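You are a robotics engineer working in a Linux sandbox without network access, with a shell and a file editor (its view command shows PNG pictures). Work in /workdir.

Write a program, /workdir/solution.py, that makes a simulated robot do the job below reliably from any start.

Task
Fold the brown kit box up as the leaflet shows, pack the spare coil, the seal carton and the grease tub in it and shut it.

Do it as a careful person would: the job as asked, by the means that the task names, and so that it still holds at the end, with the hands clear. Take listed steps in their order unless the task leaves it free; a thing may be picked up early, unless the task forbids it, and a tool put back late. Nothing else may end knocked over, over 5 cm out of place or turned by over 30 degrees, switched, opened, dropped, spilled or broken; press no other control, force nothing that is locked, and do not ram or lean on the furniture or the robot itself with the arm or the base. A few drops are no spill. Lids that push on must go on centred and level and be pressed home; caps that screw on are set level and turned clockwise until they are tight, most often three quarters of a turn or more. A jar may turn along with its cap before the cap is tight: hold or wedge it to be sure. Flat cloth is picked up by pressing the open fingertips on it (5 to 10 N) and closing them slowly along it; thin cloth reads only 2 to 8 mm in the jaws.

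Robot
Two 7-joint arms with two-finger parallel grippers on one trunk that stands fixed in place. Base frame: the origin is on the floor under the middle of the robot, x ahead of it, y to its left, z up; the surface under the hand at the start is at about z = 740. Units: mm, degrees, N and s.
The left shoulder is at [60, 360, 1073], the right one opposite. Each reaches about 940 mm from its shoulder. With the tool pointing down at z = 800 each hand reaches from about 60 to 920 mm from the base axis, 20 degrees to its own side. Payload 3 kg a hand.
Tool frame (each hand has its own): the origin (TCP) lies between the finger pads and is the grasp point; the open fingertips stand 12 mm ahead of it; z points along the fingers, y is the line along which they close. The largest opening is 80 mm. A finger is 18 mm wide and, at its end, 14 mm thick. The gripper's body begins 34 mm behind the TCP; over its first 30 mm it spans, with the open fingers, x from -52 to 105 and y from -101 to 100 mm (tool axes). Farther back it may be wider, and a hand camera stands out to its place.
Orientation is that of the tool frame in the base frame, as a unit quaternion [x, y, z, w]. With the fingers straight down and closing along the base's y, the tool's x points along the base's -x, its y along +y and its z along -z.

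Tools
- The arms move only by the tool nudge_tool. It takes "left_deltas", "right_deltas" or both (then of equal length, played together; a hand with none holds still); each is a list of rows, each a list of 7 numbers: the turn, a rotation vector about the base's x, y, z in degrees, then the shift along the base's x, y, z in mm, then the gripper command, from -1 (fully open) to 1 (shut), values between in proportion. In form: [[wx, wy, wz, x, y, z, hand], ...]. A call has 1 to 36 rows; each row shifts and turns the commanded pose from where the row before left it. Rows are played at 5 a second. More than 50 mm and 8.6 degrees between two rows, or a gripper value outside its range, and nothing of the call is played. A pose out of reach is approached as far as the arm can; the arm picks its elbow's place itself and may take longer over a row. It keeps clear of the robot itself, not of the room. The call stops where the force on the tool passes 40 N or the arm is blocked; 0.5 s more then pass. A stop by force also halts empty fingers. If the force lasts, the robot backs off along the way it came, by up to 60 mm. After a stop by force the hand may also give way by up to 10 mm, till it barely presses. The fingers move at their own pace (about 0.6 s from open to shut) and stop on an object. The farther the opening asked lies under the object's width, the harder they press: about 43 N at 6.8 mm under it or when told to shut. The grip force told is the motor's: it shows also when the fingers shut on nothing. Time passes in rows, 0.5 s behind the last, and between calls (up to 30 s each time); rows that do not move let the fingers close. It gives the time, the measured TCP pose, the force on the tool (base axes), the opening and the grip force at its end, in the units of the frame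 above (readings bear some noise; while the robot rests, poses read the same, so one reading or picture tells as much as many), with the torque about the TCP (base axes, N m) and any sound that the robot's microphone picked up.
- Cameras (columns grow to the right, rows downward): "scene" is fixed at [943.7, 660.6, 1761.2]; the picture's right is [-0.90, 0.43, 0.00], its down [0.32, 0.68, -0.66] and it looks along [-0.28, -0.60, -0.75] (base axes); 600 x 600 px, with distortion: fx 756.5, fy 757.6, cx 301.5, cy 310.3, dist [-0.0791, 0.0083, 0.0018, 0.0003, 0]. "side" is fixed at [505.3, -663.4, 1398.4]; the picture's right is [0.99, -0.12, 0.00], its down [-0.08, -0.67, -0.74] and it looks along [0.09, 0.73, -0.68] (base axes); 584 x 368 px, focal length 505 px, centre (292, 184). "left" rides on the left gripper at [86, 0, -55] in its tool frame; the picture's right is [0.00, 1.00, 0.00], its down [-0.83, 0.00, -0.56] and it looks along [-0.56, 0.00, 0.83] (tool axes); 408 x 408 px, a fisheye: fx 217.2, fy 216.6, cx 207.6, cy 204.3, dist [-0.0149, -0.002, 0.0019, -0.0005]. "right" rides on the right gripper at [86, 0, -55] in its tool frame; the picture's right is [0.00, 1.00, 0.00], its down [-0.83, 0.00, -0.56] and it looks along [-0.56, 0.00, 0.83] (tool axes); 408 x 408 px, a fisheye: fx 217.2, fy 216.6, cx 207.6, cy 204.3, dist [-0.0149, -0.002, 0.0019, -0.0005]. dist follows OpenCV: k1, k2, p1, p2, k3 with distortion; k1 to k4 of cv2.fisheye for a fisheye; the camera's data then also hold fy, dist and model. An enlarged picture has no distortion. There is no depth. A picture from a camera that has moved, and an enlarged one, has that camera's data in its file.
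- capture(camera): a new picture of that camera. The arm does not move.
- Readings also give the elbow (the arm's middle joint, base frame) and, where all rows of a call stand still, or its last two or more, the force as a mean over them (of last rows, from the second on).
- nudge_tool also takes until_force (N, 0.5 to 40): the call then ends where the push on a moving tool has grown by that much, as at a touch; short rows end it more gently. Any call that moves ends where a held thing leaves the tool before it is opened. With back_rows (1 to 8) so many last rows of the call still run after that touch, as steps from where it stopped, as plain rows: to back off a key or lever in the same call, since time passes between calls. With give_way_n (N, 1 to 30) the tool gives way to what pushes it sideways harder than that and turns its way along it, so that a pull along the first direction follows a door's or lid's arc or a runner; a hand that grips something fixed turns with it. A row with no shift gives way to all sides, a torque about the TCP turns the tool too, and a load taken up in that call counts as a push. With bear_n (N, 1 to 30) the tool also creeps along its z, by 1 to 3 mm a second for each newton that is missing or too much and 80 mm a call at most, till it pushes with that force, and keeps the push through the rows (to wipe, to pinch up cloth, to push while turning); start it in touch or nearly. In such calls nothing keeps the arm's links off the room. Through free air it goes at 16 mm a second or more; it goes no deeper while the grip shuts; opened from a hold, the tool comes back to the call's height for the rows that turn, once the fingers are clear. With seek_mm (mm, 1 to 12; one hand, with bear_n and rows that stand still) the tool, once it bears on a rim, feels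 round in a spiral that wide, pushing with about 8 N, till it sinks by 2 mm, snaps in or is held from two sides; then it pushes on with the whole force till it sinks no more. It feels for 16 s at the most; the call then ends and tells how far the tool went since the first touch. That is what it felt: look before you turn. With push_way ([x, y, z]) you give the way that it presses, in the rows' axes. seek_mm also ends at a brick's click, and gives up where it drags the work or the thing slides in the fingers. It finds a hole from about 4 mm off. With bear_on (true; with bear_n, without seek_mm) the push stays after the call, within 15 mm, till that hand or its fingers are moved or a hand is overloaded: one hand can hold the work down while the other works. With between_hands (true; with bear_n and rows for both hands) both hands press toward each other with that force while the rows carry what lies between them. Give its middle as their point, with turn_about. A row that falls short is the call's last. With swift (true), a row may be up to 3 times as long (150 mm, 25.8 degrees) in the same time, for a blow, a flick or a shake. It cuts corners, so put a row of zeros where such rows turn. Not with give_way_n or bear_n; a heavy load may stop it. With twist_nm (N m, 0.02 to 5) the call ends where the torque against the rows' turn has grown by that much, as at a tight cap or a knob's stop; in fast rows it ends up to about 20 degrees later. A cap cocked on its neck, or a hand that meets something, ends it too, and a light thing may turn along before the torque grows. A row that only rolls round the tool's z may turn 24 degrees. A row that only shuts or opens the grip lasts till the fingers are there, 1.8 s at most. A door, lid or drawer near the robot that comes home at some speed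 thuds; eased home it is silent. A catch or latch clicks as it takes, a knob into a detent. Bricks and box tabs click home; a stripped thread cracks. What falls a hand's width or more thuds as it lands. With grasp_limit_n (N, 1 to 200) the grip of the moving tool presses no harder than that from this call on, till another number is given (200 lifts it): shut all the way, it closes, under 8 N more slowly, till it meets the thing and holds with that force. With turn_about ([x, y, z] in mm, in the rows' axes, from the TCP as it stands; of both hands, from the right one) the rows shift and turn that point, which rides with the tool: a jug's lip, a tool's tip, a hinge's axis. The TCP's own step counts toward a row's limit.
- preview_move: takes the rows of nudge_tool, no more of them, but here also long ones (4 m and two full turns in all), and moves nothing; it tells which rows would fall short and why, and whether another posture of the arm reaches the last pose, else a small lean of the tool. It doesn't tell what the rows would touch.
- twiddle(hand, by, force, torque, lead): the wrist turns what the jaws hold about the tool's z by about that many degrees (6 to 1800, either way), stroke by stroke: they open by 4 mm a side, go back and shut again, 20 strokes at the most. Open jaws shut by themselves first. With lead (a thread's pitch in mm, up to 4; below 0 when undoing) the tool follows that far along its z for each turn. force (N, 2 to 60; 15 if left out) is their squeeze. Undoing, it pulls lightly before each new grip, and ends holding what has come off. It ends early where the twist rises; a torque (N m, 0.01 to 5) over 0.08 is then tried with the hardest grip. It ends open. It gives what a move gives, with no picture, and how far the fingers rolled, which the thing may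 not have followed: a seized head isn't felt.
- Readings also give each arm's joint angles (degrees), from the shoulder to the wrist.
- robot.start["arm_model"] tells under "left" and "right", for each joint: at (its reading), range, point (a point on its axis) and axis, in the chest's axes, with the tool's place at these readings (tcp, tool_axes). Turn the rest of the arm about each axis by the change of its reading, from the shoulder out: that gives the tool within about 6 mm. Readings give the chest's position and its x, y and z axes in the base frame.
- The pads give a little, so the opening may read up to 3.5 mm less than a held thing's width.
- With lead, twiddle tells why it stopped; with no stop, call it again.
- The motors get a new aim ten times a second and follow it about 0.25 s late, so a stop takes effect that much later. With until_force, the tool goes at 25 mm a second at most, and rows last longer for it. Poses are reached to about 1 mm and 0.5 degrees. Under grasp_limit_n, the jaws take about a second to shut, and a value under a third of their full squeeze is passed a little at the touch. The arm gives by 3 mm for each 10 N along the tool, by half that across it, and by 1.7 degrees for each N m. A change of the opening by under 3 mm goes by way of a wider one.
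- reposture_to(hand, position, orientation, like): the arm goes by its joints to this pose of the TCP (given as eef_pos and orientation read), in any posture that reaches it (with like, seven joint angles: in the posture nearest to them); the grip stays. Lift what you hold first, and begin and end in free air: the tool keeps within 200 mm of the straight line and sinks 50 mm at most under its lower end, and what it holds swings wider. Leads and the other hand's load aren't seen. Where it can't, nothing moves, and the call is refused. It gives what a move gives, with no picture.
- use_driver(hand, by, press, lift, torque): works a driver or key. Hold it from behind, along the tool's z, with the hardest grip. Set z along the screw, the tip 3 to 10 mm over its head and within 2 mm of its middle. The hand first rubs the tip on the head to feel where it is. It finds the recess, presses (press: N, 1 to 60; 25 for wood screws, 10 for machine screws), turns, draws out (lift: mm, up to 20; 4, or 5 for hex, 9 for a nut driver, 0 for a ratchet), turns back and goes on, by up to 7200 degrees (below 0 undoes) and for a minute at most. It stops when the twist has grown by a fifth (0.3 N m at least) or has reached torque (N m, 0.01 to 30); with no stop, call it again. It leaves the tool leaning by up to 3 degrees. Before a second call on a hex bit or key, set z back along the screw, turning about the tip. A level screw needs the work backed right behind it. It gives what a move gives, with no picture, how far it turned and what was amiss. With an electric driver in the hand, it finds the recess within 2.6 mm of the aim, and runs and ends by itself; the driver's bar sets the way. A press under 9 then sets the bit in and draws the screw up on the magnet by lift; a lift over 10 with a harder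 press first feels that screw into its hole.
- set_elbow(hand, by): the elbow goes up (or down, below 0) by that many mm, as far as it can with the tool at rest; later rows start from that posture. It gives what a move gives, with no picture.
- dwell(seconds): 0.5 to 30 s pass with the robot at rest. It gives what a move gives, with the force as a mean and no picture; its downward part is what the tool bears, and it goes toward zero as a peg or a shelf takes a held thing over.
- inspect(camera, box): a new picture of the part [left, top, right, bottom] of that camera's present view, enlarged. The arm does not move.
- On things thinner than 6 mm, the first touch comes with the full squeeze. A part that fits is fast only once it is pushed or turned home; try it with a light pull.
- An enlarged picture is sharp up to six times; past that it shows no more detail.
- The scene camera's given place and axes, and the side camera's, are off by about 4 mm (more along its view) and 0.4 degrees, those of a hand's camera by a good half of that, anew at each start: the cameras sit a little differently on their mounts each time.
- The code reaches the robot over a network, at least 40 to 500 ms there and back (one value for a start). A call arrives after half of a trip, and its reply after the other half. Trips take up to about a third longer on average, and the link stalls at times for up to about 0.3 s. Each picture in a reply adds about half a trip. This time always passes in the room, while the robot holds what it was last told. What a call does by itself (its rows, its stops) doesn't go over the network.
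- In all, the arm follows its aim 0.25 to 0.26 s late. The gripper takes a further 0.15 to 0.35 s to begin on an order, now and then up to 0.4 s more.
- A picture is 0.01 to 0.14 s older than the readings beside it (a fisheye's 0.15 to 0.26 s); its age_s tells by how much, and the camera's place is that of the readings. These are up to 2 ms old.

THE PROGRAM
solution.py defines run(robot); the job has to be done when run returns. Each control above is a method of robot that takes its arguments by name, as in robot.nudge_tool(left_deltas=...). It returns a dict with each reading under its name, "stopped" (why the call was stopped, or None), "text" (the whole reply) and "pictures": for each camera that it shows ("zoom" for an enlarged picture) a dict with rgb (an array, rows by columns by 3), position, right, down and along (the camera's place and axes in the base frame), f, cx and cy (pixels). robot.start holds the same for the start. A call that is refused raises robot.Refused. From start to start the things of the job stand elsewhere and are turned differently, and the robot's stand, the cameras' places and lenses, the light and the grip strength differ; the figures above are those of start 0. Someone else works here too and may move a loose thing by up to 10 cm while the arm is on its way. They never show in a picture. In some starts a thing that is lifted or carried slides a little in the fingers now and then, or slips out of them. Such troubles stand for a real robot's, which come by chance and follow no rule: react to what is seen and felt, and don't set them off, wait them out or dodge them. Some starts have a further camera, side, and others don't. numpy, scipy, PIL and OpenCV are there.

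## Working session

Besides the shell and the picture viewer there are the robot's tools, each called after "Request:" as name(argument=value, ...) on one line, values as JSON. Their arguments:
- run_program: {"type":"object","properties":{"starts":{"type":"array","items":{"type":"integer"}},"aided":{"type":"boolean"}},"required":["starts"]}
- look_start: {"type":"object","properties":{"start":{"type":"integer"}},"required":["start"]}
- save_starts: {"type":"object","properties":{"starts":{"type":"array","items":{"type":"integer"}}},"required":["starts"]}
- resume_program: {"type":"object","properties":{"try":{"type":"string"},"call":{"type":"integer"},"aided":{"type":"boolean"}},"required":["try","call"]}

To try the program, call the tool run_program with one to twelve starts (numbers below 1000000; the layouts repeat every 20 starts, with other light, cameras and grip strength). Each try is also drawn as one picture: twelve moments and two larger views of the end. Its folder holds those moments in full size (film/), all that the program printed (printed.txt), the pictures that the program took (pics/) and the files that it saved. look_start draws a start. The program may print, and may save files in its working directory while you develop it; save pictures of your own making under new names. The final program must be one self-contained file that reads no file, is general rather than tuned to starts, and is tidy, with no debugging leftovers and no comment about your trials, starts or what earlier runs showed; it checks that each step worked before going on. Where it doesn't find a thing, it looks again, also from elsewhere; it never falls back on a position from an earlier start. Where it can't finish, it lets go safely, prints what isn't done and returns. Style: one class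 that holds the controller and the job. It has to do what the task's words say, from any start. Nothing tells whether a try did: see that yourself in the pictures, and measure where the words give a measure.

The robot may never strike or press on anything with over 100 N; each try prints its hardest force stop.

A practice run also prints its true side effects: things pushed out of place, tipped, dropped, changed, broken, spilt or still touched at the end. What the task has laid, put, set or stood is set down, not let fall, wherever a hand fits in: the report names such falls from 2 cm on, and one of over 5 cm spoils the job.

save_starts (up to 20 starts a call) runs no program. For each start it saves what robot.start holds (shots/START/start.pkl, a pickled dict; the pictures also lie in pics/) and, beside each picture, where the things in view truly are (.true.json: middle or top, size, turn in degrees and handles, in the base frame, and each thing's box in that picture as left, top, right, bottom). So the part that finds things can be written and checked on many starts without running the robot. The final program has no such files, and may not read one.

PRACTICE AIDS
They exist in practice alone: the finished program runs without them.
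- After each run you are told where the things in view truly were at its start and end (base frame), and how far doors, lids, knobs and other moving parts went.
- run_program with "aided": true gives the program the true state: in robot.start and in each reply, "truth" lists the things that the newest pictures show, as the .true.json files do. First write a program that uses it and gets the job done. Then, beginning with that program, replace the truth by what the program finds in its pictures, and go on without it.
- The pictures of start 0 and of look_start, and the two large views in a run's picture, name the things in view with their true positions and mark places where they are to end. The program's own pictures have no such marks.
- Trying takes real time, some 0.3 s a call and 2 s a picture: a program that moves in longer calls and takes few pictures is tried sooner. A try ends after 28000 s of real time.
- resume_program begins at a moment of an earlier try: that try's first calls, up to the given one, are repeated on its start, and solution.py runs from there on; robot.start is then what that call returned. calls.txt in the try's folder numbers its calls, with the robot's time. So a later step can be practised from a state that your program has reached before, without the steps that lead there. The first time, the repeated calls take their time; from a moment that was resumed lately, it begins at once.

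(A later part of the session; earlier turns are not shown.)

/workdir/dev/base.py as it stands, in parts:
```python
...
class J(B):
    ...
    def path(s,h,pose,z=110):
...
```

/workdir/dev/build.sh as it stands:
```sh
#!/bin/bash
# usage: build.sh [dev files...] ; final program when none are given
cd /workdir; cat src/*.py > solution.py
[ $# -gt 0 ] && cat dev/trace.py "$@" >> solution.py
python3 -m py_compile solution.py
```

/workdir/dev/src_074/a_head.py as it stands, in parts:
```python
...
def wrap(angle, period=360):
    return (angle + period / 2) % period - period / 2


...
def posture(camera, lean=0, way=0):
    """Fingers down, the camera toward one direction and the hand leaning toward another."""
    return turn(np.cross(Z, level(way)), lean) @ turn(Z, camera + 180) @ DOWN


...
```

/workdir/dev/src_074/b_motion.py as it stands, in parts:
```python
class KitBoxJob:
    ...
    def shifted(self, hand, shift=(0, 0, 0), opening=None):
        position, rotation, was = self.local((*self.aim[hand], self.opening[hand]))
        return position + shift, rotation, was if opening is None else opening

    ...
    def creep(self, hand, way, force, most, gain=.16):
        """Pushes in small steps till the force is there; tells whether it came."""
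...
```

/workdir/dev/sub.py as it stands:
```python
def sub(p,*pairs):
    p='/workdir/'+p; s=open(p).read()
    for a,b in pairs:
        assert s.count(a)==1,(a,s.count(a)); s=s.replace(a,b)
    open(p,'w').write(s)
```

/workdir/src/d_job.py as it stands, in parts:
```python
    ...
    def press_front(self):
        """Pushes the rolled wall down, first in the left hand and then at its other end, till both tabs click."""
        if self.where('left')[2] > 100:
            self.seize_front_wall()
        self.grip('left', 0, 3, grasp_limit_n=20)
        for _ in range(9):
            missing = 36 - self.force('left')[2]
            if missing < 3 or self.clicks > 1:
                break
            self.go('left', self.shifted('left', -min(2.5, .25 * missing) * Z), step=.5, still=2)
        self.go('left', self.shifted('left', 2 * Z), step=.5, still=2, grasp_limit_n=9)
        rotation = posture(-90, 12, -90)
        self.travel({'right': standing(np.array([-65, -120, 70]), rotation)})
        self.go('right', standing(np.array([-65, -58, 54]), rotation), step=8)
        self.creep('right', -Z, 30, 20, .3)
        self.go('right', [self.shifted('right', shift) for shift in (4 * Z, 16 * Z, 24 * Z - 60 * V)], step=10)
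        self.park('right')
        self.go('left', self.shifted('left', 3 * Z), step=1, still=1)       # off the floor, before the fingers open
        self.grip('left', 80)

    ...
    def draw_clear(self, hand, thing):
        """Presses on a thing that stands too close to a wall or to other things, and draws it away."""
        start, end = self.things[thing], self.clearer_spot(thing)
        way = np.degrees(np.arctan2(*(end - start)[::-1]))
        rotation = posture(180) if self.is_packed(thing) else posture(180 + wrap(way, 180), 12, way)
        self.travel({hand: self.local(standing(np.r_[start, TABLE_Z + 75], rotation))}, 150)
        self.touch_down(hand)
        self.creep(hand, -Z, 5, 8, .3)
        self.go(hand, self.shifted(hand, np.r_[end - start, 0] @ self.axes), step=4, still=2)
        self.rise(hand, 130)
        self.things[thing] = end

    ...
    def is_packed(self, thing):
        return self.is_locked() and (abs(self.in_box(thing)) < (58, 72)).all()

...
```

Request:
run_program(starts=[1060,1061,1062,1063,1064,1065,1068,1071], aided=true)

```text
start 1060: the program ran to its end; ended at 1545 s after 1249 calls; force stops 1, the hardest at 40 N; side effects: none; picture: runs/075_start1060/film.png
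truly, at the start (base frame, mm): brown kit box middle [551.0, -33.0, 741.0], turned -101.0 degrees; spare coil middle [527.0, 181.0, 754.0], turned 120.0 degrees; brown kit box inside top [553.0, -34.0, 743.0], turned -101.0 degrees; seal carton middle [693.0, 196.0, 753.0], turned 73.0 degrees; grease tub middle [635.0, -268.0, 754.0], turned 151.0 degrees; brown kit box right side middle [530.0, -134.0, 741.0], turned to 0.0 degrees (shut 90.0, open 0.0); brown kit box right back ear middle [619.0, -152.0, 741.0], turned to 0.0 degrees (shut 90.0, open 0.0); brown kit box right front ear middle [440.0, -116.0, 741.0], turned to -0.0 degrees (shut 90.0, open 0.0); brown kit box back wall middle [640.0, -51.0, 741.0], turned to -0.0 degrees (shut 90.0, open 0.0); brown kit box right lid wing middle [708.0, -160.0, 741.0], turned to 0.0 degrees (shut 90.0, open 0.0); brown kit box front wall middle [462.0, -15.0, 741.0], turned to -0.0 degrees (shut 90.0, open 0.0); brown kit box wall top middle [438.0, -10.0, 741.0], turned to -0.0 degrees (shut 90.0, open 0.0); brown kit box inner wall middle [414.0, -5.0, 741.0], turned to 0.0 degrees (shut 90.0, open 0.0); brown kit box lid middle [724.0, -68.0, 741.0], turned to 0.0 degrees (shut 90.0, open 0.0); sprue bush middle [628.0, 407.0, 761.0], turned -90.0 degrees; locating ring middle [538.0, 402.0, 745.0], turned 90.0 degrees
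truly, at the end (base frame, mm): brown kit box middle [442.0, 0.0, 741.0], turned -90.0 degrees; spare coil middle [484.0, 34.0, 757.0], turned -91.0 degrees; brown kit box inside top [444.0, 0.0, 743.0], turned -90.0 degrees; seal carton middle [418.0, 11.0, 756.0], turned 89.0 degrees; grease tub middle [477.0, -28.0, 756.0], turned 150.0 degrees; brown kit box right lid wing middle [446.0, -76.0, 767.0], turned to 95.1 degrees (shut 90.0, open 0.0); brown kit box right side middle [441.0, -82.0, 763.0], turned to 89.7 degrees (shut 90.0, open 0.0); brown kit box right back ear middle [508.0, -58.0, 763.0], turned to 89.3 degrees (shut 90.0, open 0.0); brown kit box lid middle [449.0, 0.0, 783.0], turned to 93.9 degrees (shut 90.0, open 0.0); brown kit box right front ear middle [376.0, -54.0, 763.0], turned to 89.5 degrees (shut 90.0, open 0.0); brown kit box back wall middle [512.0, -1.0, 763.0], turned to 87.1 degrees (shut 90.0, open 0.0); brown kit box wall top middle [376.0, 0.0, 785.0], turned to 84.1 degrees (shut 90.0, open 0.0); brown kit box lid flap middle [384.0, 0.0, 765.0], turned to 85.7 degrees (shut 90.0, open 0.0); brown kit box inner wall middle [380.0, 0.0, 764.0], turned to 94.9 degrees (shut 90.0, open 0.0); brown kit box front wall middle [373.0, 0.0, 763.0], turned to 89.3 degrees (shut 90.0, open 0.0); locating ring middle [538.0, 402.0, 745.0], turned 90.0 degrees
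truly, parts that move: brown kit box right side turns from 90 (shut) to 0 (open) degrees: 0 at the start, 0 to 155.6 on the way, 89.7 at the end; brown kit box right back ear turns from 90 (shut) to 0 (open) degrees: 0 at the start, -62.2 to 153.3 on the way, 89.3 at the end; brown kit box right front ear turns from 90 (shut) to 0 (open) degrees: -0 at the start, -62.3 to 147 on the way, 89.5 at the end; brown kit box back wall turns from 90 (shut) to 0 (open) degrees: -0 at the start, -2.6 to 90.6 on the way, 87.1 at the end; brown kit box right lid wing turns from 90 (shut) to 0 (open) degrees: 0 at the start, 0 to 163.5 on the way, 95.1 at the end; brown kit box front wall turns from 90 (shut) to 0 (open) degrees: -0 at the start, -0.1 to 90.7 on the way, 89.3 at the end; brown kit box wall top turns from 90 (shut) to 0 (open) degrees: -0 at the start, -0.1 to 97.9 on the way, 84.1 at the end; brown kit box inner wall turns from 90 (shut) to 0 (open) degrees: 0 at the start, -0.1 to 108.9 on the way, 94.9 at the end

start 1061: the program ran to its end; ended at 1534 s after 1195 calls; force stops 0; side effects: none; picture: runs/075_start1061/film.png
truly, at the start (base frame, mm): brown kit box middle [390.0, -89.0, 741.0], turned -114.0 degrees; spare coil middle [427.0, 167.0, 754.0], turned -111.0 degrees; brown kit box inside top [391.0, -90.0, 743.0], turned -114.0 degrees; seal carton middle [531.0, 97.0, 753.0], turned -155.0 degrees; grease tub middle [425.0, -312.0, 754.0], turned 148.0 degrees; lifting eye middle [588.0, 257.0, 773.0], turned -90.0 degrees; sprue bush middle [528.0, 257.0, 761.0], turned -90.0 degrees; return spring middle [588.0, 317.0, 769.0], turned -90.0 degrees; guide pillar middle [528.0, 317.0, 761.0], turned -90.0 degrees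; pin holder middle [558.0, 317.0, 754.0], turned -90.0 degrees; brown kit box right lid wing middle [514.0, -248.0, 741.0], turned to 0.0 degrees (shut 90.0, open 0.0); return spring middle [588.0, 377.0, 769.0], turned -90.0 degrees; locating ring middle [438.0, 252.0, 745.0], turned 90.0 degrees; brown kit box left back ear middle [514.0, -32.0, 741.0], turned to 0.0 degrees (shut 90.0, open 0.0); guide pillar middle [528.0, 377.0, 761.0], turned -90.0 degrees; brown kit box left lid wing middle [591.0, -78.0, 741.0], turned to 0.0 degrees (shut 90.0, open 0.0)
truly, at the end (base frame, mm): brown kit box middle [424.0, -56.0, 741.0], turned -91.0 degrees; spare coil middle [463.0, -18.0, 757.0], turned -90.0 degrees; brown kit box inside top [425.0, -56.0, 743.0], turned -91.0 degrees; seal carton middle [400.0, -45.0, 756.0], turned 90.0 degrees; grease tub middle [459.0, -87.0, 756.0], turned 147.0 degrees; brown kit box right lid wing middle [428.0, -132.0, 767.0], turned to 93.7 degrees (shut 90.0, open 0.0); brown kit box right side middle [423.0, -137.0, 763.0], turned to 89.8 degrees (shut 90.0, open 0.0); brown kit box right back ear middle [489.0, -114.0, 763.0], turned to 89.3 degrees (shut 90.0, open 0.0); sprue bush middle [528.0, 257.0, 761.0], turned -90.0 degrees; brown kit box lid middle [431.0, -56.0, 783.0], turned to 94.0 degrees (shut 90.0, open 0.0); guide pillar middle [528.0, 317.0, 761.0], turned -90.0 degrees; brown kit box right front ear middle [357.0, -110.0, 763.0], turned to 89.5 degrees (shut 90.0, open 0.0); lifting eye middle [588.0, 257.0, 773.0], turned -90.0 degrees; brown kit box back wall middle [494.0, -57.0, 763.0], turned to 87.1 degrees (shut 90.0, open 0.0); core insert middle [438.0, 315.0, 751.0], turned -90.0 degrees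; return spring middle [588.0, 317.0, 769.0], turned -90.0 degrees
truly, parts that move: brown kit box right lid wing turns from 90 (shut) to 0 (open) degrees: 0 at the start, -0.1 to 160.7 on the way, 93.7 at the end; brown kit box left back ear turns from 90 (shut) to 0 (open) degrees: 0 at the start, -63.1 to 153.6 on the way, 89.3 at the end; brown kit box left lid wing turns from 90 (shut) to 0 (open) degrees: 0 at the start, -0.1 to 161.1 on the way, 90.6 at the end; brown kit box right back ear turns from 90 (shut) to 0 (open) degrees: 0 at the start, -65 to 150.7 on the way, 89.3 at the end; brown kit box back wall turns from 90 (shut) to 0 (open) degrees: -0 at the start, -2.4 to 90.6 on the way, 87.1 at the end; brown kit box lid turns from 90 (shut) to 0 (open) degrees: -0 at the start, -0.4 to 94 on the way, 94 at the end; brown kit box right side turns from 90 (shut) to 0 (open) degrees: 0 at the start, 0 to 156.4 on the way, 89.8 at the end; brown kit box lid flap turns from 90 (shut) to 0 (open) degrees: 0 at the start, 0 to 107.3 on the way, 85.5 at the end

start 1062: the program ran to its end; ended at 1651 s after 1279 calls; force stops 2, the hardest at 40 N; side effects: none; picture: runs/075_start1062/film.png
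truly, at the start (base frame, mm): brown kit box middle [473.0, -91.0, 741.0], turned -87.0 degrees; spare coil middle [474.0, 64.0, 754.0], turned 155.0 degrees; brown kit box inside top [475.0, -91.0, 743.0], turned -87.0 degrees; seal carton middle [621.0, 98.0, 753.0], turned 0.0 degrees; grease tub middle [370.0, -325.0, 754.0], turned 88.0 degrees; lifting eye middle [588.0, 307.0, 773.0], turned -90.0 degrees; brown kit box right back ear middle [568.0, -189.0, 741.0], turned to 0.0 degrees (shut 90.0, open 0.0); brown kit box right side middle [478.0, -194.0, 741.0], turned to 0.0 degrees (shut 90.0, open 0.0); sprue bush middle [528.0, 307.0, 761.0], turned -90.0 degrees; return spring middle [588.0, 367.0, 769.0], turned -90.0 degrees; brown kit box right lid wing middle [656.0, -175.0, 741.0], turned to 0.0 degrees (shut 90.0, open 0.0); brown kit box right front ear middle [385.0, -199.0, 741.0], turned to -0.0 degrees (shut 90.0, open 0.0); guide pillar middle [528.0, 367.0, 761.0], turned -90.0 degrees; pin holder middle [558.0, 367.0, 754.0], turned -90.0 degrees; brown kit box back wall middle [564.0, -87.0, 741.0], turned to -0.0 degrees (shut 90.0, open 0.0); return spring middle [588.0, 427.0, 769.0], turned -90.0 degrees
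truly, at the end (base frame, mm): brown kit box middle [421.0, -16.0, 741.0], turned -91.0 degrees; spare coil middle [463.0, 27.0, 757.0], turned -90.0 degrees; brown kit box inside top [422.0, -16.0, 743.0], turned -91.0 degrees; seal carton middle [396.0, -10.0, 756.0], turned -90.0 degrees; grease tub middle [455.0, -47.0, 756.0], turned 87.0 degrees; brown kit box right lid wing middle [425.0, -92.0, 767.0], turned to 93.9 degrees (shut 90.0, open 0.0); brown kit box right side middle [420.0, -98.0, 763.0], turned to 89.8 degrees (shut 90.0, open 0.0); brown kit box right back ear middle [486.0, -74.0, 763.0], turned to 89.3 degrees (shut 90.0, open 0.0); sprue bush middle [528.0, 307.0, 761.0], turned -90.0 degrees; brown kit box lid middle [428.0, -16.0, 783.0], turned to 93.8 degrees (shut 90.0, open 0.0); brown kit box right front ear middle [354.0, -70.0, 763.0], turned to 89.5 degrees (shut 90.0, open 0.0); lifting eye middle [588.0, 307.0, 773.0], turned -90.0 degrees; brown kit box back wall middle [491.0, -17.0, 763.0], turned to 87.1 degrees (shut 90.0, open 0.0); locating ring middle [438.0, 302.0, 745.0], turned 90.0 degrees; brown kit box wall top middle [355.0, -15.0, 785.0], turned to 82.6 degrees (shut 90.0, open 0.0); core insert middle [438.0, 365.0, 751.0], turned -90.0 degrees
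truly, parts that move: brown kit box right back ear turns from 90 (shut) to 0 (open) degrees: 0 at the start, -64.4 to 155 on the way, 89.3 at the end; brown kit box right side turns from 90 (shut) to 0 (open) degrees: 0 at the start, 0 to 156.3 on the way, 89.8 at the end; brown kit box right lid wing turns from 90 (shut) to 0 (open) degrees: 0 at the start, -0.1 to 161.1 on the way, 93.9 at the end; brown kit box right front ear turns from 90 (shut) to 0 (open) degrees: -0 at the start, -62.8 to 147.8 on the way, 89.5 at the end; brown kit box back wall turns from 90 (shut) to 0 (open) degrees: -0 at the start, -2.7 to 90.6 on the way, 87.1 at the end; brown kit box front wall turns from 90 (shut) to 0 (open) degrees: -0 at the start, -0.1 to 90.6 on the way, 89.4 at the end; brown kit box wall top turns from 90 (shut) to 0 (open) degrees: -0 at the start, -0.5 to 98.1 on the way, 82.6 at the end; brown kit box left side turns from 90 (shut) to 0 (open) degrees: 0 at the start, 0 to 155.2 on the way, 89.8 at the end

start 1063: the program ran to its end; ended at 1548 s after 1149 calls; force stops 1, the hardest at 40 N; side effects: none; picture: runs/075_start1063/film.png
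truly, at the start (base frame, mm): brown kit box middle [412.0, -26.0, 741.0], turned -23.0 degrees; spare coil middle [663.0, 337.0, 754.0], turned 160.0 degrees; brown kit box inside top [413.0, -24.0, 743.0], turned -23.0 degrees; seal carton middle [359.0, 291.0, 753.0], turned 37.0 degrees; grease tub middle [563.0, -177.0, 754.0], turned 168.0 degrees; lifting eye middle [588.0, 407.0, 773.0], turned -90.0 degrees; sprue bush middle [528.0, 407.0, 761.0], turned -90.0 degrees; brown kit box lid flap middle [511.0, 212.0, 741.0], turned to 0.0 degrees (shut 90.0, open 0.0); brown kit box right front ear middle [471.0, -151.0, 741.0], turned to -0.0 degrees (shut 90.0, open 0.0); return spring middle [588.0, 467.0, 769.0], turned -90.0 degrees; guide pillar middle [528.0, 467.0, 761.0], turned -90.0 degrees; brown kit box lid middle [480.0, 137.0, 741.0], turned to 0.0 degrees (shut 90.0, open 0.0); locating ring middle [438.0, 402.0, 745.0], turned 90.0 degrees; brown kit box right side middle [507.0, -65.0, 741.0], turned to 0.0 degrees (shut 90.0, open 0.0); brown kit box right lid wing middle [567.0, 104.0, 741.0], turned to 0.0 degrees (shut 90.0, open 0.0); pin holder middle [558.0, 467.0, 754.0], turned -90.0 degrees
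truly, at the end (base frame, mm): brown kit box middle [424.0, 2.0, 741.0], turned -90.0 degrees; spare coil middle [456.0, 42.0, 757.0], turned 90.0 degrees; brown kit box inside top [426.0, 2.0, 743.0], turned -90.0 degrees; seal carton middle [397.0, 10.0, 756.0], turned 90.0 degrees; grease tub middle [458.0, -29.0, 756.0], turned 79.0 degrees; brown kit box right lid wing middle [429.0, -73.0, 767.0], turned to 94.9 degrees (shut 90.0, open 0.0); brown kit box right side middle [424.0, -79.0, 763.0], turned to 89.7 degrees (shut 90.0, open 0.0); brown kit box right back ear middle [490.0, -55.0, 763.0], turned to 89.3 degrees (shut 90.0, open 0.0); brown kit box lid middle [431.0, 2.0, 783.0], turned to 94.3 degrees (shut 90.0, open 0.0); brown kit box right front ear middle [358.0, -52.0, 763.0], turned to 89.5 degrees (shut 90.0, open 0.0); brown kit box back wall middle [494.0, 2.0, 763.0], turned to 87.2 degrees (shut 90.0, open 0.0); brown kit box wall top middle [358.0, 3.0, 785.0], turned to 83.4 degrees (shut 90.0, open 0.0); sprue bush middle [528.0, 407.0, 761.0], turned -90.0 degrees; brown kit box lid flap middle [367.0, 3.0, 764.0], turned to 85.3 degrees (shut 90.0, open 0.0); brown kit box inner wall middle [362.0, 3.0, 764.0], turned to 95.6 degrees (shut 90.0, open 0.0); brown kit box front wall middle [355.0, 3.0, 763.0], turned to 89.3 degrees (shut 90.0, open 0.0)
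truly, parts that move: brown kit box lid flap turns from 90 (shut) to 0 (open) degrees: 0 at the start, 0 to 105.1 on the way, 85.3 at the end; brown kit box right front ear turns from 90 (shut) to 0 (open) degrees: -0 at the start, -52.8 to 145.3 on the way, 89.5 at the end; brown kit box lid turns from 90 (shut) to 0 (open) degrees: 0 at the start, -1.3 to 94.3 on the way, 94.3 at the end; brown kit box right side turns from 90 (shut) to 0 (open) degrees: 0 at the start, 0 to 152.8 on the way, 89.7 at the end; brown kit box right lid wing turns from 90 (shut) to 0 (open) degrees: 0 at the start, -0.1 to 162.6 on the way, 94.9 at the end; brown kit box left lid wing turns from 90 (shut) to 0 (open) degrees: 0 at the start, -0.1 to 159.7 on the way, 89.6 at the end; brown kit box inner wall turns from 90 (shut) to 0 (open) degrees: 0 at the start, -0.2 to 100 on the way, 95.6 at the end; brown kit box wall top turns from 90 (shut) to 0 (open) degrees: -0 at the start, -0 to 97.9 on the way, 83.4 at the end

start 1064: the program ran to its end; ended at 1894 s after 1248 calls; force stops 0; side effects: none; picture: runs/075_start1064/film.png
truly, at the start (base frame, mm): brown kit box middle [573.0, 26.0, 741.0], turned -104.0 degrees; spare coil middle [573.0, 183.0, 754.0], turned 147.0 degrees; brown kit box inside top [575.0, 26.0, 743.0], turned -104.0 degrees; seal carton middle [719.0, 180.0, 753.0], turned -41.0 degrees; grease tub middle [629.0, -245.0, 754.0], turned 106.0 degrees; brown kit box right back ear middle [636.0, -95.0, 741.0], turned to 0.0 degrees (shut 90.0, open 0.0); brown kit box right lid wing middle [725.0, -106.0, 741.0], turned to 0.0 degrees (shut 90.0, open 0.0); brown kit box right side middle [549.0, -74.0, 741.0], turned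 to 0.0 degrees (shut 90.0, open 0.0); brown kit box lid middle [745.0, -15.0, 741.0], turned to -0.0 degrees (shut 90.0, open 0.0); sprue bush middle [628.0, 357.0, 761.0], turned -90.0 degrees; brown kit box back wall middle [661.0, 5.0, 741.0], turned to -0.0 degrees (shut 90.0, open 0.0); brown kit box left side middle [598.0, 127.0, 741.0], turned to 0.0 degrees (shut 90.0, open 0.0); lifting eye middle [688.0, 357.0, 773.0], turned -90.0 degrees; brown kit box left front ear middle [508.0, 149.0, 741.0], turned to -0.0 degrees (shut 90.0, open 0.0); brown kit box lid flap middle [823.0, -35.0, 741.0], turned to 0.0 degrees (shut 90.0, open 0.0); locating ring middle [538.0, 352.0, 745.0], turned 90.0 degrees
truly, at the end (base frame, mm): brown kit box middle [448.0, 1.0, 741.0], turned -90.0 degrees; spare coil middle [490.0, 30.0, 757.0], turned -90.0 degrees; brown kit box inside top [449.0, 0.0, 743.0], turned -90.0 degrees; seal carton middle [424.0, 5.0, 756.0], turned 90.0 degrees; grease tub middle [481.0, -31.0, 756.0], turned 105.0 degrees; brown kit box right lid wing middle [452.0, -75.0, 767.0], turned to 94.4 degrees (shut 90.0, open 0.0); brown kit box right side middle [447.0, -81.0, 763.0], turned to 89.9 degrees (shut 90.0, open 0.0); brown kit box right back ear middle [513.0, -57.0, 763.0], turned to 89.3 degrees (shut 90.0, open 0.0); brown kit box lid middle [455.0, 0.0, 783.0], turned to 93.8 degrees (shut 90.0, open 0.0); brown kit box right front ear middle [381.0, -54.0, 763.0], turned to 89.5 degrees (shut 90.0, open 0.0); brown kit box back wall middle [518.0, 0.0, 763.0], turned to 87.1 degrees (shut 90.0, open 0.0); brown kit box wall top middle [381.0, 1.0, 785.0], turned to 82.9 degrees (shut 90.0, open 0.0); locating ring middle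 [538.0, 352.0, 745.0], turned 90.0 degrees; brown kit box lid flap middle [390.0, 1.0, 765.0], turned to 85.7 degrees (shut 90.0, open 0.0); brown kit box inner wall middle [385.0, 1.0, 764.0], turned to 96.1 degrees (shut 90.0, open 0.0); spacer block middle [443.0, 407.0, 757.0], turned -90.0 degrees
truly, parts that move: brown kit box right back ear turns from 90 (shut) to 0 (open) degrees: 0 at the start, -64.1 to 150.3 on the way, 89.3 at the end; brown kit box right lid wing turns from 90 (shut) to 0 (open) degrees: 0 at the start, -0.1 to 161.1 on the way, 94.4 at the end; brown kit box right side turns from 90 (shut) to 0 (open) degrees: 0 at the start, 0 to 156.1 on the way, 89.9 at the end; brown kit box lid turns from 90 (shut) to 0 (open) degrees: -0 at the start, -0.3 to 93.8 on the way, 93.8 at the end; brown kit box back wall turns from 90 (shut) to 0 (open) degrees: -0 at the start, -1.9 to 90.6 on the way, 87.1 at the end; brown kit box left side turns from 90 (shut) to 0 (open) degrees: 0 at the start, 0 to 156.1 on the way, 89.6 at the end; brown kit box left front ear turns from 90 (shut) to 0 (open) degrees: -0 at the start, -63.4 to 152.5 on the way, 89.5 at the end; brown kit box lid flap turns from 90 (shut) to 0 (open) degrees: 0 at the start, 0 to 105.5 on the way, 85.7 at the end

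start 1065: the program ran to its end; ended at 2087 s after 1258 calls; force stops 0; side effects: none; picture: runs/075_start1065/film.png
truly, at the start (base frame, mm): brown kit box middle [458.0, -85.0, 741.0], turned -102.0 degrees; spare coil middle [360.0, 112.0, 754.0], turned 30.0 degrees; brown kit box inside top [459.0, -86.0, 743.0], turned -102.0 degrees; seal carton middle [637.0, 60.0, 753.0], turned 18.0 degrees; grease tub middle [516.0, -310.0, 754.0], turned 111.0 degrees; brown kit box right side middle [436.0, -186.0, 741.0], turned to 0.0 degrees (shut 90.0, open 0.0); brown kit box right back ear middle [524.0, -205.0, 741.0], turned to 0.0 degrees (shut 90.0, open 0.0); lifting eye middle [588.0, 257.0, 773.0], turned -90.0 degrees; brown kit box right front ear middle [345.0, -167.0, 741.0], turned to -0.0 degrees (shut 90.0, open 0.0); sprue bush middle [528.0, 257.0, 761.0], turned -90.0 degrees; brown kit box left back ear middle [567.0, -4.0, 741.0], turned to 0.0 degrees (shut 90.0, open 0.0); brown kit box right lid wing middle [613.0, -214.0, 741.0], turned to 0.0 degrees (shut 90.0, open 0.0); brown kit box left lid wing middle [652.0, -32.0, 741.0], turned to 0.0 degrees (shut 90.0, open 0.0); brown kit box back wall middle [546.0, -104.0, 741.0], turned to -0.0 degrees (shut 90.0, open 0.0); brown kit box left side middle [479.0, 16.0, 741.0], turned to 0.0 degrees (shut 90.0, open 0.0); return spring middle [588.0, 317.0, 769.0], turned -90.0 degrees
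truly, at the end (base frame, mm): brown kit box middle [430.0, -57.0, 741.0], turned -90.0 degrees; spare coil middle [470.0, -20.0, 757.0], turned -90.0 degrees; brown kit box inside top [432.0, -57.0, 743.0], turned -90.0 degrees; seal carton middle [406.0, -51.0, 756.0], turned -91.0 degrees; grease tub middle [466.0, -87.0, 756.0], turned 111.0 degrees; brown kit box left lid wing middle [435.0, 20.0, 768.0], turned to 92.7 degrees (shut 90.0, open 0.0); brown kit box right lid wing middle [434.0, -132.0, 768.0], turned to 96.6 degrees (shut 90.0, open 0.0); brown kit box left side middle [431.0, 25.0, 763.0], turned to 89.7 degrees (shut 90.0, open 0.0); brown kit box right side middle [429.0, -138.0, 763.0], turned to 89.6 degrees (shut 90.0, open 0.0); brown kit box left back ear middle [496.0, 0.0, 763.0], turned to 89.3 degrees (shut 90.0, open 0.0); brown kit box right back ear middle [495.0, -114.0, 763.0], turned to 89.3 degrees (shut 90.0, open 0.0); sprue bush middle [528.0, 257.0, 761.0], turned -90.0 degrees; brown kit box lid middle [437.0, -57.0, 784.0], turned to 93.6 degrees (shut 90.0, open 0.0); brown kit box left front ear middle [364.0, -2.0, 763.0], turned to 89.5 degrees (shut 90.0, open 0.0); brown kit box right front ear middle [364.0, -111.0, 763.0], turned to 89.5 degrees (shut 90.0, open 0.0); locating ring middle [438.0, 252.0, 745.0], turned 90.0 degrees
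truly, parts that move: brown kit box right side turns from 90 (shut) to 0 (open) degrees: 0 at the start, 0 to 156.1 on the way, 89.6 at the end; brown kit box right back ear turns from 90 (shut) to 0 (open) degrees: 0 at the start, -64.1 to 154.3 on the way, 89.3 at the end; brown kit box right front ear turns from 90 (shut) to 0 (open) degrees: -0 at the start, -63.2 to 148.7 on the way, 89.5 at the end; brown kit box left back ear turns from 90 (shut) to 0 (open) degrees: 0 at the start, -60.6 to 152.3 on the way, 89.3 at the end; brown kit box right lid wing turns from 90 (shut) to 0 (open) degrees: 0 at the start, 0 to 164 on the way, 96.6 at the end; brown kit box left lid wing turns from 90 (shut) to 0 (open) degrees: 0 at the start, -0.1 to 162.1 on the way, 92.7 at the end; brown kit box back wall turns from 90 (shut) to 0 (open) degrees: -0 at the start, -3.1 to 90.6 on the way, 87.1 at the end; brown kit box left side turns from 90 (shut) to 0 (open) degrees: 0 at the start, 0 to 155.1 on the way, 89.7 at the end

start 1068: the program ran to its end; ended at 2014 s after 1421 calls; force stops 0; side effects: none; picture: runs/075_start1068/film.png
truly, at the start (base frame, mm): brown kit box middle [548.0, 44.0, 741.0], turned -120.0 degrees; spare coil middle [686.0, 206.0, 754.0], turned 122.0 degrees; brown kit box inside top [550.0, 43.0, 743.0], turned -120.0 degrees; seal carton middle [546.0, 239.0, 753.0], turned 4.0 degrees; grease tub middle [505.0, -140.0, 754.0], turned -63.0 degrees; sprue bush middle [628.0, 357.0, 761.0], turned -90.0 degrees; lifting eye middle [688.0, 357.0, 773.0], turned -90.0 degrees; guide pillar middle [628.0, 417.0, 761.0], turned -90.0 degrees; return spring middle [688.0, 417.0, 769.0], turned -90.0 degrees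; locating ring middle [538.0, 352.0, 745.0], turned 90.0 degrees; pin holder middle [658.0, 417.0, 754.0], turned -90.0 degrees; core insert middle [538.0, 415.0, 751.0], turned -90.0 degrees; brown kit box left front ear middle [519.0, 179.0, 741.0], turned to -0.0 degrees (shut 90.0, open 0.0); brown kit box left side middle [599.0, 133.0, 741.0], turned to 0.0 degrees (shut 90.0, open 0.0); guide pillar middle [628.0, 477.0, 761.0], turned -90.0 degrees; return spring middle [688.0, 477.0, 769.0], turned -90.0 degrees
truly, at the end (base frame, mm): brown kit box middle [451.0, 1.0, 741.0], turned -90.0 degrees; spare coil middle [484.0, 36.0, 757.0], turned 90.0 degrees; brown kit box inside top [453.0, 1.0, 743.0], turned -90.0 degrees; seal carton middle [426.0, 6.0, 756.0], turned -90.0 degrees; grease tub middle [489.0, -27.0, 756.0], turned -153.0 degrees; brown kit box right lid wing middle [456.0, -75.0, 767.0], turned to 95.6 degrees (shut 90.0, open 0.0); brown kit box right side middle [451.0, -81.0, 763.0], turned to 89.8 degrees (shut 90.0, open 0.0); brown kit box right back ear middle [517.0, -57.0, 763.0], turned to 89.3 degrees (shut 90.0, open 0.0); brown kit box lid middle [458.0, 1.0, 783.0], turned to 94.2 degrees (shut 90.0, open 0.0); brown kit box right front ear middle [385.0, -53.0, 763.0], turned to 89.5 degrees (shut 90.0, open 0.0); brown kit box back wall middle [521.0, 1.0, 763.0], turned to 87.2 degrees (shut 90.0, open 0.0); brown kit box wall top middle [385.0, 1.0, 785.0], turned to 85.4 degrees (shut 90.0, open 0.0); locating ring middle [538.0, 352.0, 745.0], turned 90.0 degrees; brown kit box lid flap middle [394.0, 1.0, 764.0], turned to 85.4 degrees (shut 90.0, open 0.0); brown kit box inner wall middle [389.0, 1.0, 764.0],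 turned to 93.6 degrees (shut 90.0, open 0.0); spacer block middle [443.0, 407.0, 757.0], turned -90.0 degrees
truly, parts that move: brown kit box left front ear turns from 90 (shut) to 0 (open) degrees: -0 at the start, -62.7 to 148.8 on the way, 89.5 at the end; brown kit box left side turns from 90 (shut) to 0 (open) degrees: 0 at the start, 0 to 155.9 on the way, 89.6 at the end; brown kit box inner wall turns from 90 (shut) to 0 (open) degrees: 0 at the start, -1.1 to 104.7 on the way, 93.6 at the end; brown kit box wall top turns from 90 (shut) to 0 (open) degrees: -0 at the start, -1 to 97.8 on the way, 85.4 at the end; brown kit box front wall turns from 90 (shut) to 0 (open) degrees: -0 at the start, -0.1 to 90.6 on the way, 89.3 at the end; brown kit box right back ear turns from 90 (shut) to 0 (open) degrees: 0 at the start, -56.9 to 151.4 on the way, 89.3 at the end; brown kit box right side turns from 90 (shut) to 0 (open) degrees: 0 at the start, 0 to 154 on the way, 89.8 at the end; brown kit box right lid wing turns from 90 (shut) to 0 (open) degrees: 0 at the start, -0.1 to 163.2 on the way, 95.6 at the end

start 1071: the program ran to its end; ended at 2139 s after 1225 calls; force stops 1, the hardest at 40 N; side effects: none; picture: runs/075_start1071/film.png
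truly, at the start (base frame, mm): brown kit box middle [622.0, -7.0, 741.0], turned -156.0 degrees; spare coil middle [424.0, 154.0, 754.0], turned -179.0 degrees; brown kit box inside top [622.0, -8.0, 743.0], turned -156.0 degrees; seal carton middle [663.0, 307.0, 753.0], turned 137.0 degrees; grease tub middle [458.0, -99.0, 754.0], turned -92.0 degrees; locating ring middle [538.0, 402.0, 745.0], turned 90.0 degrees; spacer block middle [443.0, 457.0, 757.0], turned -90.0 degrees; sprue bush middle [628.0, 407.0, 761.0], turned -90.0 degrees; core insert middle [538.0, 465.0, 751.0], turned -90.0 degrees; guide pillar middle [628.0, 467.0, 761.0], turned -90.0 degrees; lifting eye middle [688.0, 407.0, 773.0], turned -90.0 degrees; spacer block middle [443.0, 527.0, 757.0], turned -90.0 degrees; core insert middle [538.0, 527.0, 751.0], turned -90.0 degrees; pin holder middle [658.0, 467.0, 754.0], turned -90.0 degrees; return spring middle [688.0, 467.0, 769.0], turned -90.0 degrees; guide pillar middle [628.0, 527.0, 761.0], turned -90.0 degrees
truly, at the end (base frame, mm): brown kit box middle [445.0, -2.0, 741.0], turned -91.0 degrees; spare coil middle [479.0, 38.0, 757.0], turned 88.0 degrees; brown kit box inside top [447.0, -2.0, 743.0], turned -91.0 degrees; seal carton middle [421.0, 4.0, 756.0], turned 88.0 degrees; grease tub middle [482.0, -27.0, 756.0], turned 177.0 degrees; brown kit box right lid wing middle [449.0, -78.0, 767.0], turned to 94.3 degrees (shut 90.0, open 0.0); brown kit box right side middle [445.0, -84.0, 763.0], turned to 89.4 degrees (shut 90.0, open 0.0); brown kit box right back ear middle [511.0, -60.0, 763.0], turned to 89.3 degrees (shut 90.0, open 0.0); brown kit box lid middle [453.0, -2.0, 783.0], turned to 94.2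 degrees (shut 90.0, open 0.0); brown kit box right front ear middle [379.0, -56.0, 763.0], turned to 89.5 degrees (shut 90.0, open 0.0); brown kit box back wall middle [516.0, -3.0, 763.0], turned to 87.2 degrees (shut 90.0, open 0.0); brown kit box wall top middle [379.0, -2.0, 785.0], turned to 84.5 degrees (shut 90.0, open 0.0); brown kit box lid flap middle [388.0, -2.0, 764.0], turned to 85.4 degrees (shut 90.0, open 0.0); brown kit box inner wall middle [383.0, -2.0, 764.0], turned to 94.5 degrees (shut 90.0, open 0.0); brown kit box front wall middle [376.0, -1.0, 763.0], turned to 89.3 degrees (shut 90.0, open 0.0); locating ring middle [538.0, 402.0, 745.0], turned 90.0 degrees
truly, parts that move: brown kit box right back ear turns from 90 (shut) to 0 (open) degrees: 0 at the start, -63.1 to 152.2 on the way, 89.3 at the end; brown kit box inner wall turns from 90 (shut) to 0 (open) degrees: 0 at the start, -1.5 to 108.7 on the way, 94.5 at the end; brown kit box right lid wing turns from 90 (shut) to 0 (open) degrees: 0 at the start, 0 to 160.2 on the way, 94.3 at the end; brown kit box wall top turns from 90 (shut) to 0 (open) degrees: -0 at the start, -0.8 to 98.2 on the way, 84.5 at the end; brown kit box right side turns from 90 (shut) to 0 (open) degrees: 0 at the start, 0 to 155.8 on the way, 89.4 at the end; brown kit box front wall turns from 90 (shut) to 0 (open) degrees: -0 at the start, -0.1 to 90.7 on the way, 89.3 at the end; brown kit box right front ear turns from 90 (shut) to 0 (open) degrees: -0 at the start, -63.2 to 150.9 on the way, 89.5 at the end; brown kit box back wall turns from 90 (shut) to 0 (open) degrees: -0 at the start, -2.7 to 90.6 on the way, 87.2 at the end
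```

```bash
cd /workdir; for d in runs/075_start*; do echo "== $d"; grep "^DRAG" $d/log.txt | sed 's/DRAG //; s/  */ /g; s/seal //; s/grease //; s/spare //' | cut -c1-110; grep -E '!m|!! [a-su-z]|AGAIN|draw the' $d/log.txt | grep -v "straight\|raise the front wall AGAIN"| cut -c1-150 | sed 's/(the readings.*one//'; done
```

```text
== runs/075_start1060
carton 16 2 0 thing [ 1. 13.] box [-1. 2.] F [-0.9 -0.6 2.9] [-0.3 -0.1 3.4]
carton -16 2 12 thing [ 1. -14.] box [ 1. -12.] F [-0.3 -0.6 1.1] [0.1 0.9 3.9]
carton 16 5 12 thing [ 0. 17.] box [ 1. 15.] F [-0.4 0. 5.7] [-0. -1.5 4.7]
carton -16 5 0 thing [ 0. -15.] box [ 0. -15.] F [1.1 0.1 5.1] [1. 1.4 6.1]
tub -10 2 0 thing [ 2. -6.] box [0. 0.] F [0.6 0.5 2.6] [ 1.6 -0.8 1.9]
tub 10 5 0 thing [-1. 10.] box [0. 0.] F [-0.2 0.3 6.5] [ 0. -1.9 6.6]
coil 10 2 0 thing [0. 9.] box [0. 0.] F [-0.5 0.3 3.2] [ 0.2 -1. 1.8]
coil -10 5 0 thing [ 1. -9.] box [0. 0.] F [-1.2 1. 5.8] [0.2 1.6 5.8]
634 !m press_front:1015 stopped in row 1 (left hand): F at 40 N [-64
840 ## fold the right wing AGAIN @379,0,0 sw-6,-0 | | d0,-0,-0 
976 ## fold the flap AGAIN @379,3,-0 sw-5,-3 | | d0,-1,0 
1407 ## draw the tray back @407,-58,14 sw5,2 | | d-1,-1,-0 
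== runs/075_start1061
carton 16 2 0 thing [ 1. 14.] box [0. 5.] F [0.3 0.9 2.8] [ 0.9 -0.2 0.3]
carton -16 2 12 thing [ 0. -14.] box [ 0. -11.] F [ 0.7 -0.9 2.7] [-0.9 1. 4. ]
carton 16 5 12 thing [-1. 16.] box [-1. 13.] F [-0.5 0. 4.3] [-0.5 -1.7 4. ]
carton -16 5 0 thing [ 0. -12.] box [ 0. -13.] F [-0.8 1.4 5.5] [0.9 0.7 4.4]
tub -10 2 0 thing [ 0. -8.] box [0. 0.] F [0.3 0.9 1.9] [0.9 1.4 3.3]
tub 10 5 0 thing [ 0. 10.] box [0. 0.] F [-2. 0.1 4.5] [-0. -1.6 3.7]
coil 10 2 0 thing [ 0. 10.] box [0. 0.] F [-1.3 0.2 0.8] [-1.1 -0.3 3.3]
coil -10 5 0 thing [ 1. -8.] box [0. 0.] F [-2.1 1.3 5.9] [0.1 1.2 4.1]
1396 ## draw the tray back @490,-18,-14 sw-1,0 | | d-0,-1,0 
== runs/075_start1062
carton 16 2 0 thing [ 0. 16.] box [-1. 3.] F [-1.3 -3.5 4.8] [ 0.2 -1. 2.9]
carton -16 2 12 thing [ -1. -12.] box [ 0. -2.] F [0.7 0.1 3.1] [-0.2 0.4 3.3]
carton 16 5 12 thing [ 0. 15.] box [ 1. 13.] F [-0.9 -0.2 4.9] [ 0. -1.9 3.9]
carton -16 5 0 thing [ 0. -16.] box [ 0. -15.] F [-1. 0.2 5.2] [-0.1 2.8 4.9]
tub -10 2 0 thing [-1. -9.] box [0. 0.] F [0.2 0.6 2.4] [-0.5 -1. 3.3]
tub 10 5 0 thing [ 0. 10.] box [0. 0.] F [-1.6 1. 4.8] [-0.7 -2.4 6.3]
coil 10 2 0 thing [ 0. 10.] box [ 0. -1.] F [-0.6 0.3 2.3] [-0.2 -1.1 3.4]
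576 !m raise_front:926 stopped in row 5 (right hand): F at 40 N [-17
598 ## draw the blank back @454,-4,1 sw-0,-0 | | d1,0,-0 
1179 ## pack the spare coil AGAIN @429,-13,0 sw-0,-0 | | d1,1,-0 
1475 !m drag:1577 stopped in row 3 (left hand): F at 40 N [40. 42. 3
1515 ## draw the tray back @436,-103,8 sw0,0 | | d1,0,-0 
== runs/075_start1063
carton 16 2 0 thing [0. 8.] box [0. 0.] F [ 1.3 -1.1 2.5] [ 0.3 1.2 -0.1]
carton -16 2 12 thing [ 0. -3.] box [0. 0.] F [-0.4 0. 2.7] [0.7 0.4 0.4]
carton 16 5 12 thing [-1. 17.] box [ 0. 14.] F [-1. 1. 7.4] [-2.1 -2.4 6.5]
carton -16 5 0 thing [ -2. -14.] box [ 0. -14.] F [-0.6 0.8 5.3] [-0.2 2.4 6.4]
tub -10 2 0 thing [ 1. -9.] box [0. 0.] F [-1. -0.5 2.9] [-0.5 1.2 3.7]
tub 10 5 0 thing [0. 8.] box [0. 0.] F [-1.1 0.7 4.6] [-0.5 -0.9 2.3]
coil 10 2 0 thing [0. 4.] box [0. 0.] F [ 1.2 -0.6 2.7] [ 0.3 -0.8 3.3]
1361 !m drag:1577 stopped in row 3 (left hand): F at 40 N [31. 36. 3
1405 ## draw the tray back @381,19,-8 sw-1,2 | | d0,-0,0 
== runs/075_start1064
carton 16 2 0 thing [0. 7.] box [1. 0.] F [-0.6 0.4 3.1] [ 0.8 -1.2 2.6]
carton -16 2 12 thing [ 0. -15.] box [ -1. -12.] F [-1.5 0.6 2.3] [-0.3 2.8 5.4]
carton 16 5 12 thing [-1. 15.] box [-1. 14.] F [-1.8 1.4 4.7] [-0.5 -2.3 4. ]
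carton -16 5 0 thing [ 0. -14.] box [ 1. -14.] F [-0.7 1.2 4.6] [0.5 2.9 6.1]
tub -10 2 0 thing [ 0. -8.] box [0. 0.] F [ 0.5 -0.2 2.8] [-0.6 1.3 3.2]
tub 10 5 0 thing [-2. 8.] box [0. 0.] F [-0.4 0.2 4.8] [-0.2 -1.5 3. ]
coil 10 2 0 thing [1. 5.] box [0. 0.] F [-0.2 0.1 2.4] [-1.3 -0.4 3.4]
coil -10 5 0 thing [ 1. -11.] box [0. 0.] F [-0.2 0.8 6.1] [-1. 0.8 2.1]
201 ## fold the right side AGAIN @504,3,1 sw-1,2 | | d0,-1,-0 
1386 ## pack the seal carton AGAIN @450,3,0 sw-0,-0 | | d-1,-1,-0 
1432 ## set the seal carton right AGAIN @450,3,0 sw-0,-0 | | d-1,-0,-0 
1732 ## draw the tray back @519,-45,22 sw1,1 | | d-1,-1,-0 
== runs/075_start1065
carton 16 2 0 thing [ 0. 11.] box [0. 2.] F [-0.8 0.9 2.1] [ 0.2 -0.8 2.7]
carton -16 2 12 thing [ 1. -14.] box [ 1. -2.] F [-0.4 -1.1 3.2] [-0.5 0.7 0.7]
carton 16 5 12 thing [ 0. 15.] box [0. 8.] F [-0.9 0.8 4.2] [ 0.2 -1.9 4. ]
carton -16 5 0 thing [ 1. -15.] box [ 1. -14.] F [-1.7 1. 5.6] [1.3 2.8 5.1]
tub -10 2 0 thing [ 0. -9.] box [0. 0.] F [1.5 0.2 2.6] [0. 1.2 2.4]
tub 10 5 0 thing [ 0. 10.] box [0. 0.] F [-1.2 1.2 4.6] [-1. -0.5 4.2]
coil 10 2 0 thing [0. 8.] box [0. 0.] F [-0.8 1. 3.3] [-1.6 -0.9 2.7]
coil -10 5 0 thing [ 1. -7.] box [0. 0.] F [-1.1 0.1 4.9] [1.2 1.2 3. ]
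1355 ## fold the flap AGAIN @336,-56,-1 sw-3,-6 | | d1,-1,-0 
1908 ## draw the tray back @430,23,-24 sw5,2 | | d-1,-1,0 
== runs/075_start1068
carton 16 2 0 thing [ 0. 10.] box [1. 3.] F [-0.2 0.9 2. ] [-0.8 -1.5 2.8]
carton -16 2 12 thing [ -1. -11.] box [-1. -9.] F [0.4 0.1 3. ] [-0.3 1.4 3. ]
carton 16 5 12 thing [ 0. 16.] box [ 0. 15.] F [-1.2 0.3 5.7] [-0.2 -1.5 4.2]
carton -16 5 0 thing [ 1. -14.] box [ 1. -12.] F [-0.7 1.2 5.2] [-1.2 0.7 6.1]
tub -10 2 0 thing [ 1. -7.] box [ 0. -1.] F [-0. 1. 2.7] [ 0.4 0.2 -0.7]
tub 10 5 0 thing [ 0. 11.] box [0. 0.] F [-1.2 1.4 5. ] [-0.4 -1.1 5.3]
coil 10 2 0 thing [-1. 9.] box [0. 0.] F [-0.9 0.4 2.3] [-0.1 -1.9 3.6]
coil -10 5 0 thing [ 2. -9.] box [0. 0.] F [-1.4 1.5 5. ] [1.1 2. 5.2]
1360 ## fold the flap AGAIN @380,3,-0 sw-3,-6 | | d1,0,0 
1857 ## draw the tray back @456,-91,8 sw-2,1 | | d0,-0,0 
== runs/075_start1071
carton 16 2 0 thing [ 0. 14.] box [0. 4.] F [-1. 0.6 2.1] [-0.2 -1.5 1.9]
carton -16 2 12 thing [ 0. -14.] box [-1. -7.] F [-0.6 0.4 3. ] [-0.6 1.1 2.8]
carton 16 5 12 thing [-1. 16.] box [ 0. 14.] F [-1. 0.7 5.7] [-0.4 -2.2 5.1]
carton -16 5 0 thing [ 0. -8.] box [ 1. -6.] F [-0.2 1.1 5. ] [0.4 1.4 3.7]
tub -10 2 0 thing [ 0. -5.] box [0. 0.] F [-1.2 -0.5 3.1] [-1. 0. 2.1]
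tub 10 5 0 thing [1. 9.] box [0. 0.] F [-0.4 1.2 3.8] [-1.8 -0.4 6.8]
coil 10 2 0 thing [0. 5.] box [0. 0.] F [-0.7 -0.1 2.2] [-0.3 -0.6 3.2]
1532 ## pack the spare coil AGAIN @454,1,0 sw-0,0 | | d-1,1,-0 
1903 !m drag:1577 stopped in row 4 (left hand): F at 40 N [29. 35. 3
1956 ## draw the tray back @453,80,-24 sw0,-0 | | d-1,0,-0 
```

```bash
cd /workdir; sed -n '1015p;1577p;926p' solution.py; grep -B12 -A6 "press_front:1015" runs/075_start1060/log.txt | cut -c1-230; grep -B2 -A5 "!m drag" runs/075_start1063/log.txt runs/075_start1071/log.txt -h | cut -c1-250;  grep -B8 -A5 "!m raise" runs/075_start1062/log.txt | cut -c1-250
```

```text
        self.creep('right', U, 5, 14, .25)
        self.grip('left', 80)
        s.go(hand, s.shifted(hand, dv * V), step=4, still=4); f1 = s.force(hand)
565 lock_front:987 | iw=48 | d0,0,-0 L3,0,4 R-3,-1,23
567 lock_front:989 | iw=41 | d-9,-1,-0 
570 squeeze_front:970 | iw=47 | d-10,-1,1 L-1,-0,4
572 squeeze_front:971 | iw=70 wt=91 | d-4,-1,-0 L-1,0,2
576 squeeze_front:972 | fw=90 iw=94 wt=74 | d-2,-1,-0 L-2,0,3
578 squeeze_front:970 | fw=86 iw=75 | d-8,-1,1 
579 squeeze_front:971 | iw=90 wt=78 | d-2,-2,-0 
584 squeeze_front:972 | fw=90 iw=109 wt=71 | d2,-2,-0 
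599 press_front:1006 | iw=106 wt=74 | d3,-3,-0 L-5,3,25
601 press_front:1006 | iw=100 wt=80 | d3,-3,-0 L-6,5,29 heard: click, click
621 press_front:1011 | iw=98 wt=83 | d3,-2,-0 L1,1,9 R-2,-3,17
626 press_front:1011 | iw=95 wt=86 | d3,-2,1 L1,1,8 R-4,-3,29
634 !m press_front:1015 stopped in row 1 (left hand): F at 40 N (the readings are from after the stop); the commanded pose is now the measured one[-64.  41.   3.]sw4,-5 | | d6,-2,-0 
reset left [7. 1.] -1
reset right [27. -5.] 0
647    v21 n2 1.00 d-0,-1,-0 fw=90/89 wt=91/85 iw=90/94 lfe=81/90 rfe=93/90
647 ## fold the back wall @519,4,1 sw0,0 | | d-0,-1,-0 
671 fold_back_wall:1040 | fl=84 | d4,0,0 L0,1,3
681 fold_back_wall:1042 | fl=44 | d-0,0,0 
1343 ## DRAG7 @429,-2,-1 sw-0,0 | | d1,-1,-0 
!! touch 31.0 0.1
1361 !m drag:1577 stopped in row 3 (left hand): F at 40 N (the readings are from after the stop); the commanded pose is now the measured one[31. 36. 32.]sw3,3 | | d1,-1,-0 
reset left [5. 1.] -3
reset right [14.  3.] -2
1378    v47 n2 0.99 d1,-1,-0
1378 ## SHOVE @430,-2,-1 sw-1,-0 | | d1,-1,-0 
1405    v48 n2 1.00 d0,-0,0
--
1880 ## DRAG7 @453,6,0 sw2,-0 | | d0,1,-0 
!! touch 31.0 0.0
1903 !m drag:1577 stopped in row 4 (left hand): F at 40 N (the readings are from after the stop); the commanded pose is now the measured one[29. 35. 31.]sw-10,2 | | d0,1,-0 
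reset left [22. -4.] -2
reset right [11.  2.] 0
1922    v55 n2 0.99 d0,1,0
1922 ## SHOVE @453,6,-0 sw-0,0 | | d0,1,0 
1956 ?v v56 n2 0.99 d-1,0,-0 wt=100/84
502 lift_edge:793 | fw=4 wt=3 | d4,0,1 L1,1,20 R-5,-2,-0
504 lift_edge:793 | fw=9 iw=5 wt=6 | d4,0,1 L1,2,20 R-5,-2,-0
506 lift_edge:793 | fw=13 wt=9 | d4,0,1 L1,1,22 R-2,-0,-0
508 lift_edge:793 | fw=0 iw=-0 wt=-0 | d4,-1,1 L0,1,20
540 raise_front:927 | wt=11 | d5,-1,1 L1,-0,20
540 ~g raise_front:927 right [99, 24, 99] [-127.  -53.   66.] sw6,3
550    v22 n2 0.99 d1,1,-0 fw=-1/-0 wt=10/11 iw=2/-2
550 ## raise the front wall AGAIN @439,-8,-1 sw-1,-0 | | d1,1,-0 
576 !m raise_front:926 stopped in row 5 (right hand): F at 40 N (the readings are from after the stop); the commanded pose is now the measured one[-176.  -53.    2.]sw6,19 | | d7,2,1 L-3,4,8
reset left [0. 0.] -2
reset right [40. -8.] -2
598    v23 n2 0.99 d1,0,-0 fw=-1/1 wt=14/13 iw=1/0
598 ## draw the blank back @454,-4,1 sw-0,-0 | | d1,0,-0 
610 draw_back:856 | rs=90 | d0,0,-0 
```

```bash
cd /workdir; python3 - <<'E'
import sys; sys.path.insert(0,'dev')
from sub import sub
sub('src/d_job.py',
("self.shifted('left', 3 * Z), step=1, still=1)       # off","self.shifted('left', 7 * Z), step=1, still=1)       # off"),
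("""        rotation = posture(180) if self.is_packed(thing) else posture(180 + wrap(way, 180), 12, way)
""","""        rotation, force = posture(180 + wrap(way, 180), 12, way), 5
        if self.is_packed(thing):
            rotation, force = posture(180), 2       # pressed harder, it would take the box along
"""),
("self.creep(hand, -Z, 5, 8, .3)","self.creep(hand, -Z, force, 8, .3)"))
E
dev/build.sh dev/e9.py; awk 'length>120' src/*.py; python3 dev/smoke.py 2>&1 | tail -5; cat dev/pk.sh
```

```text
Counter({'ok': 243, 'there is no room for the fingers beside the ': 43, 'the  has moved': 14})
#!/bin/bash
for d in "$@"; do echo == $d; awk '/## pack/{p=1} p' $d/log.txt | grep -E '##|!!|DROP|NOW|!m|touch|not done|is folded|\?v' | sed -E 's/ @.*//; s/ w=.*//; s/\.0//g; s/spare //; s/grease //; s/seal //; s/^[0-9]* //; s/stopped in row [0-9]+//; s/\(the readings[^[]*//; s/; the commanded[^[]*//; s/sw-?[0-9].*//; s/  +/ /g; s/ the / /' | tr '\n' ';' | sed 's/;##/\n##/g' | cut -c1-${W:-210} | uniq | head -${N:-24}; echo; done
```

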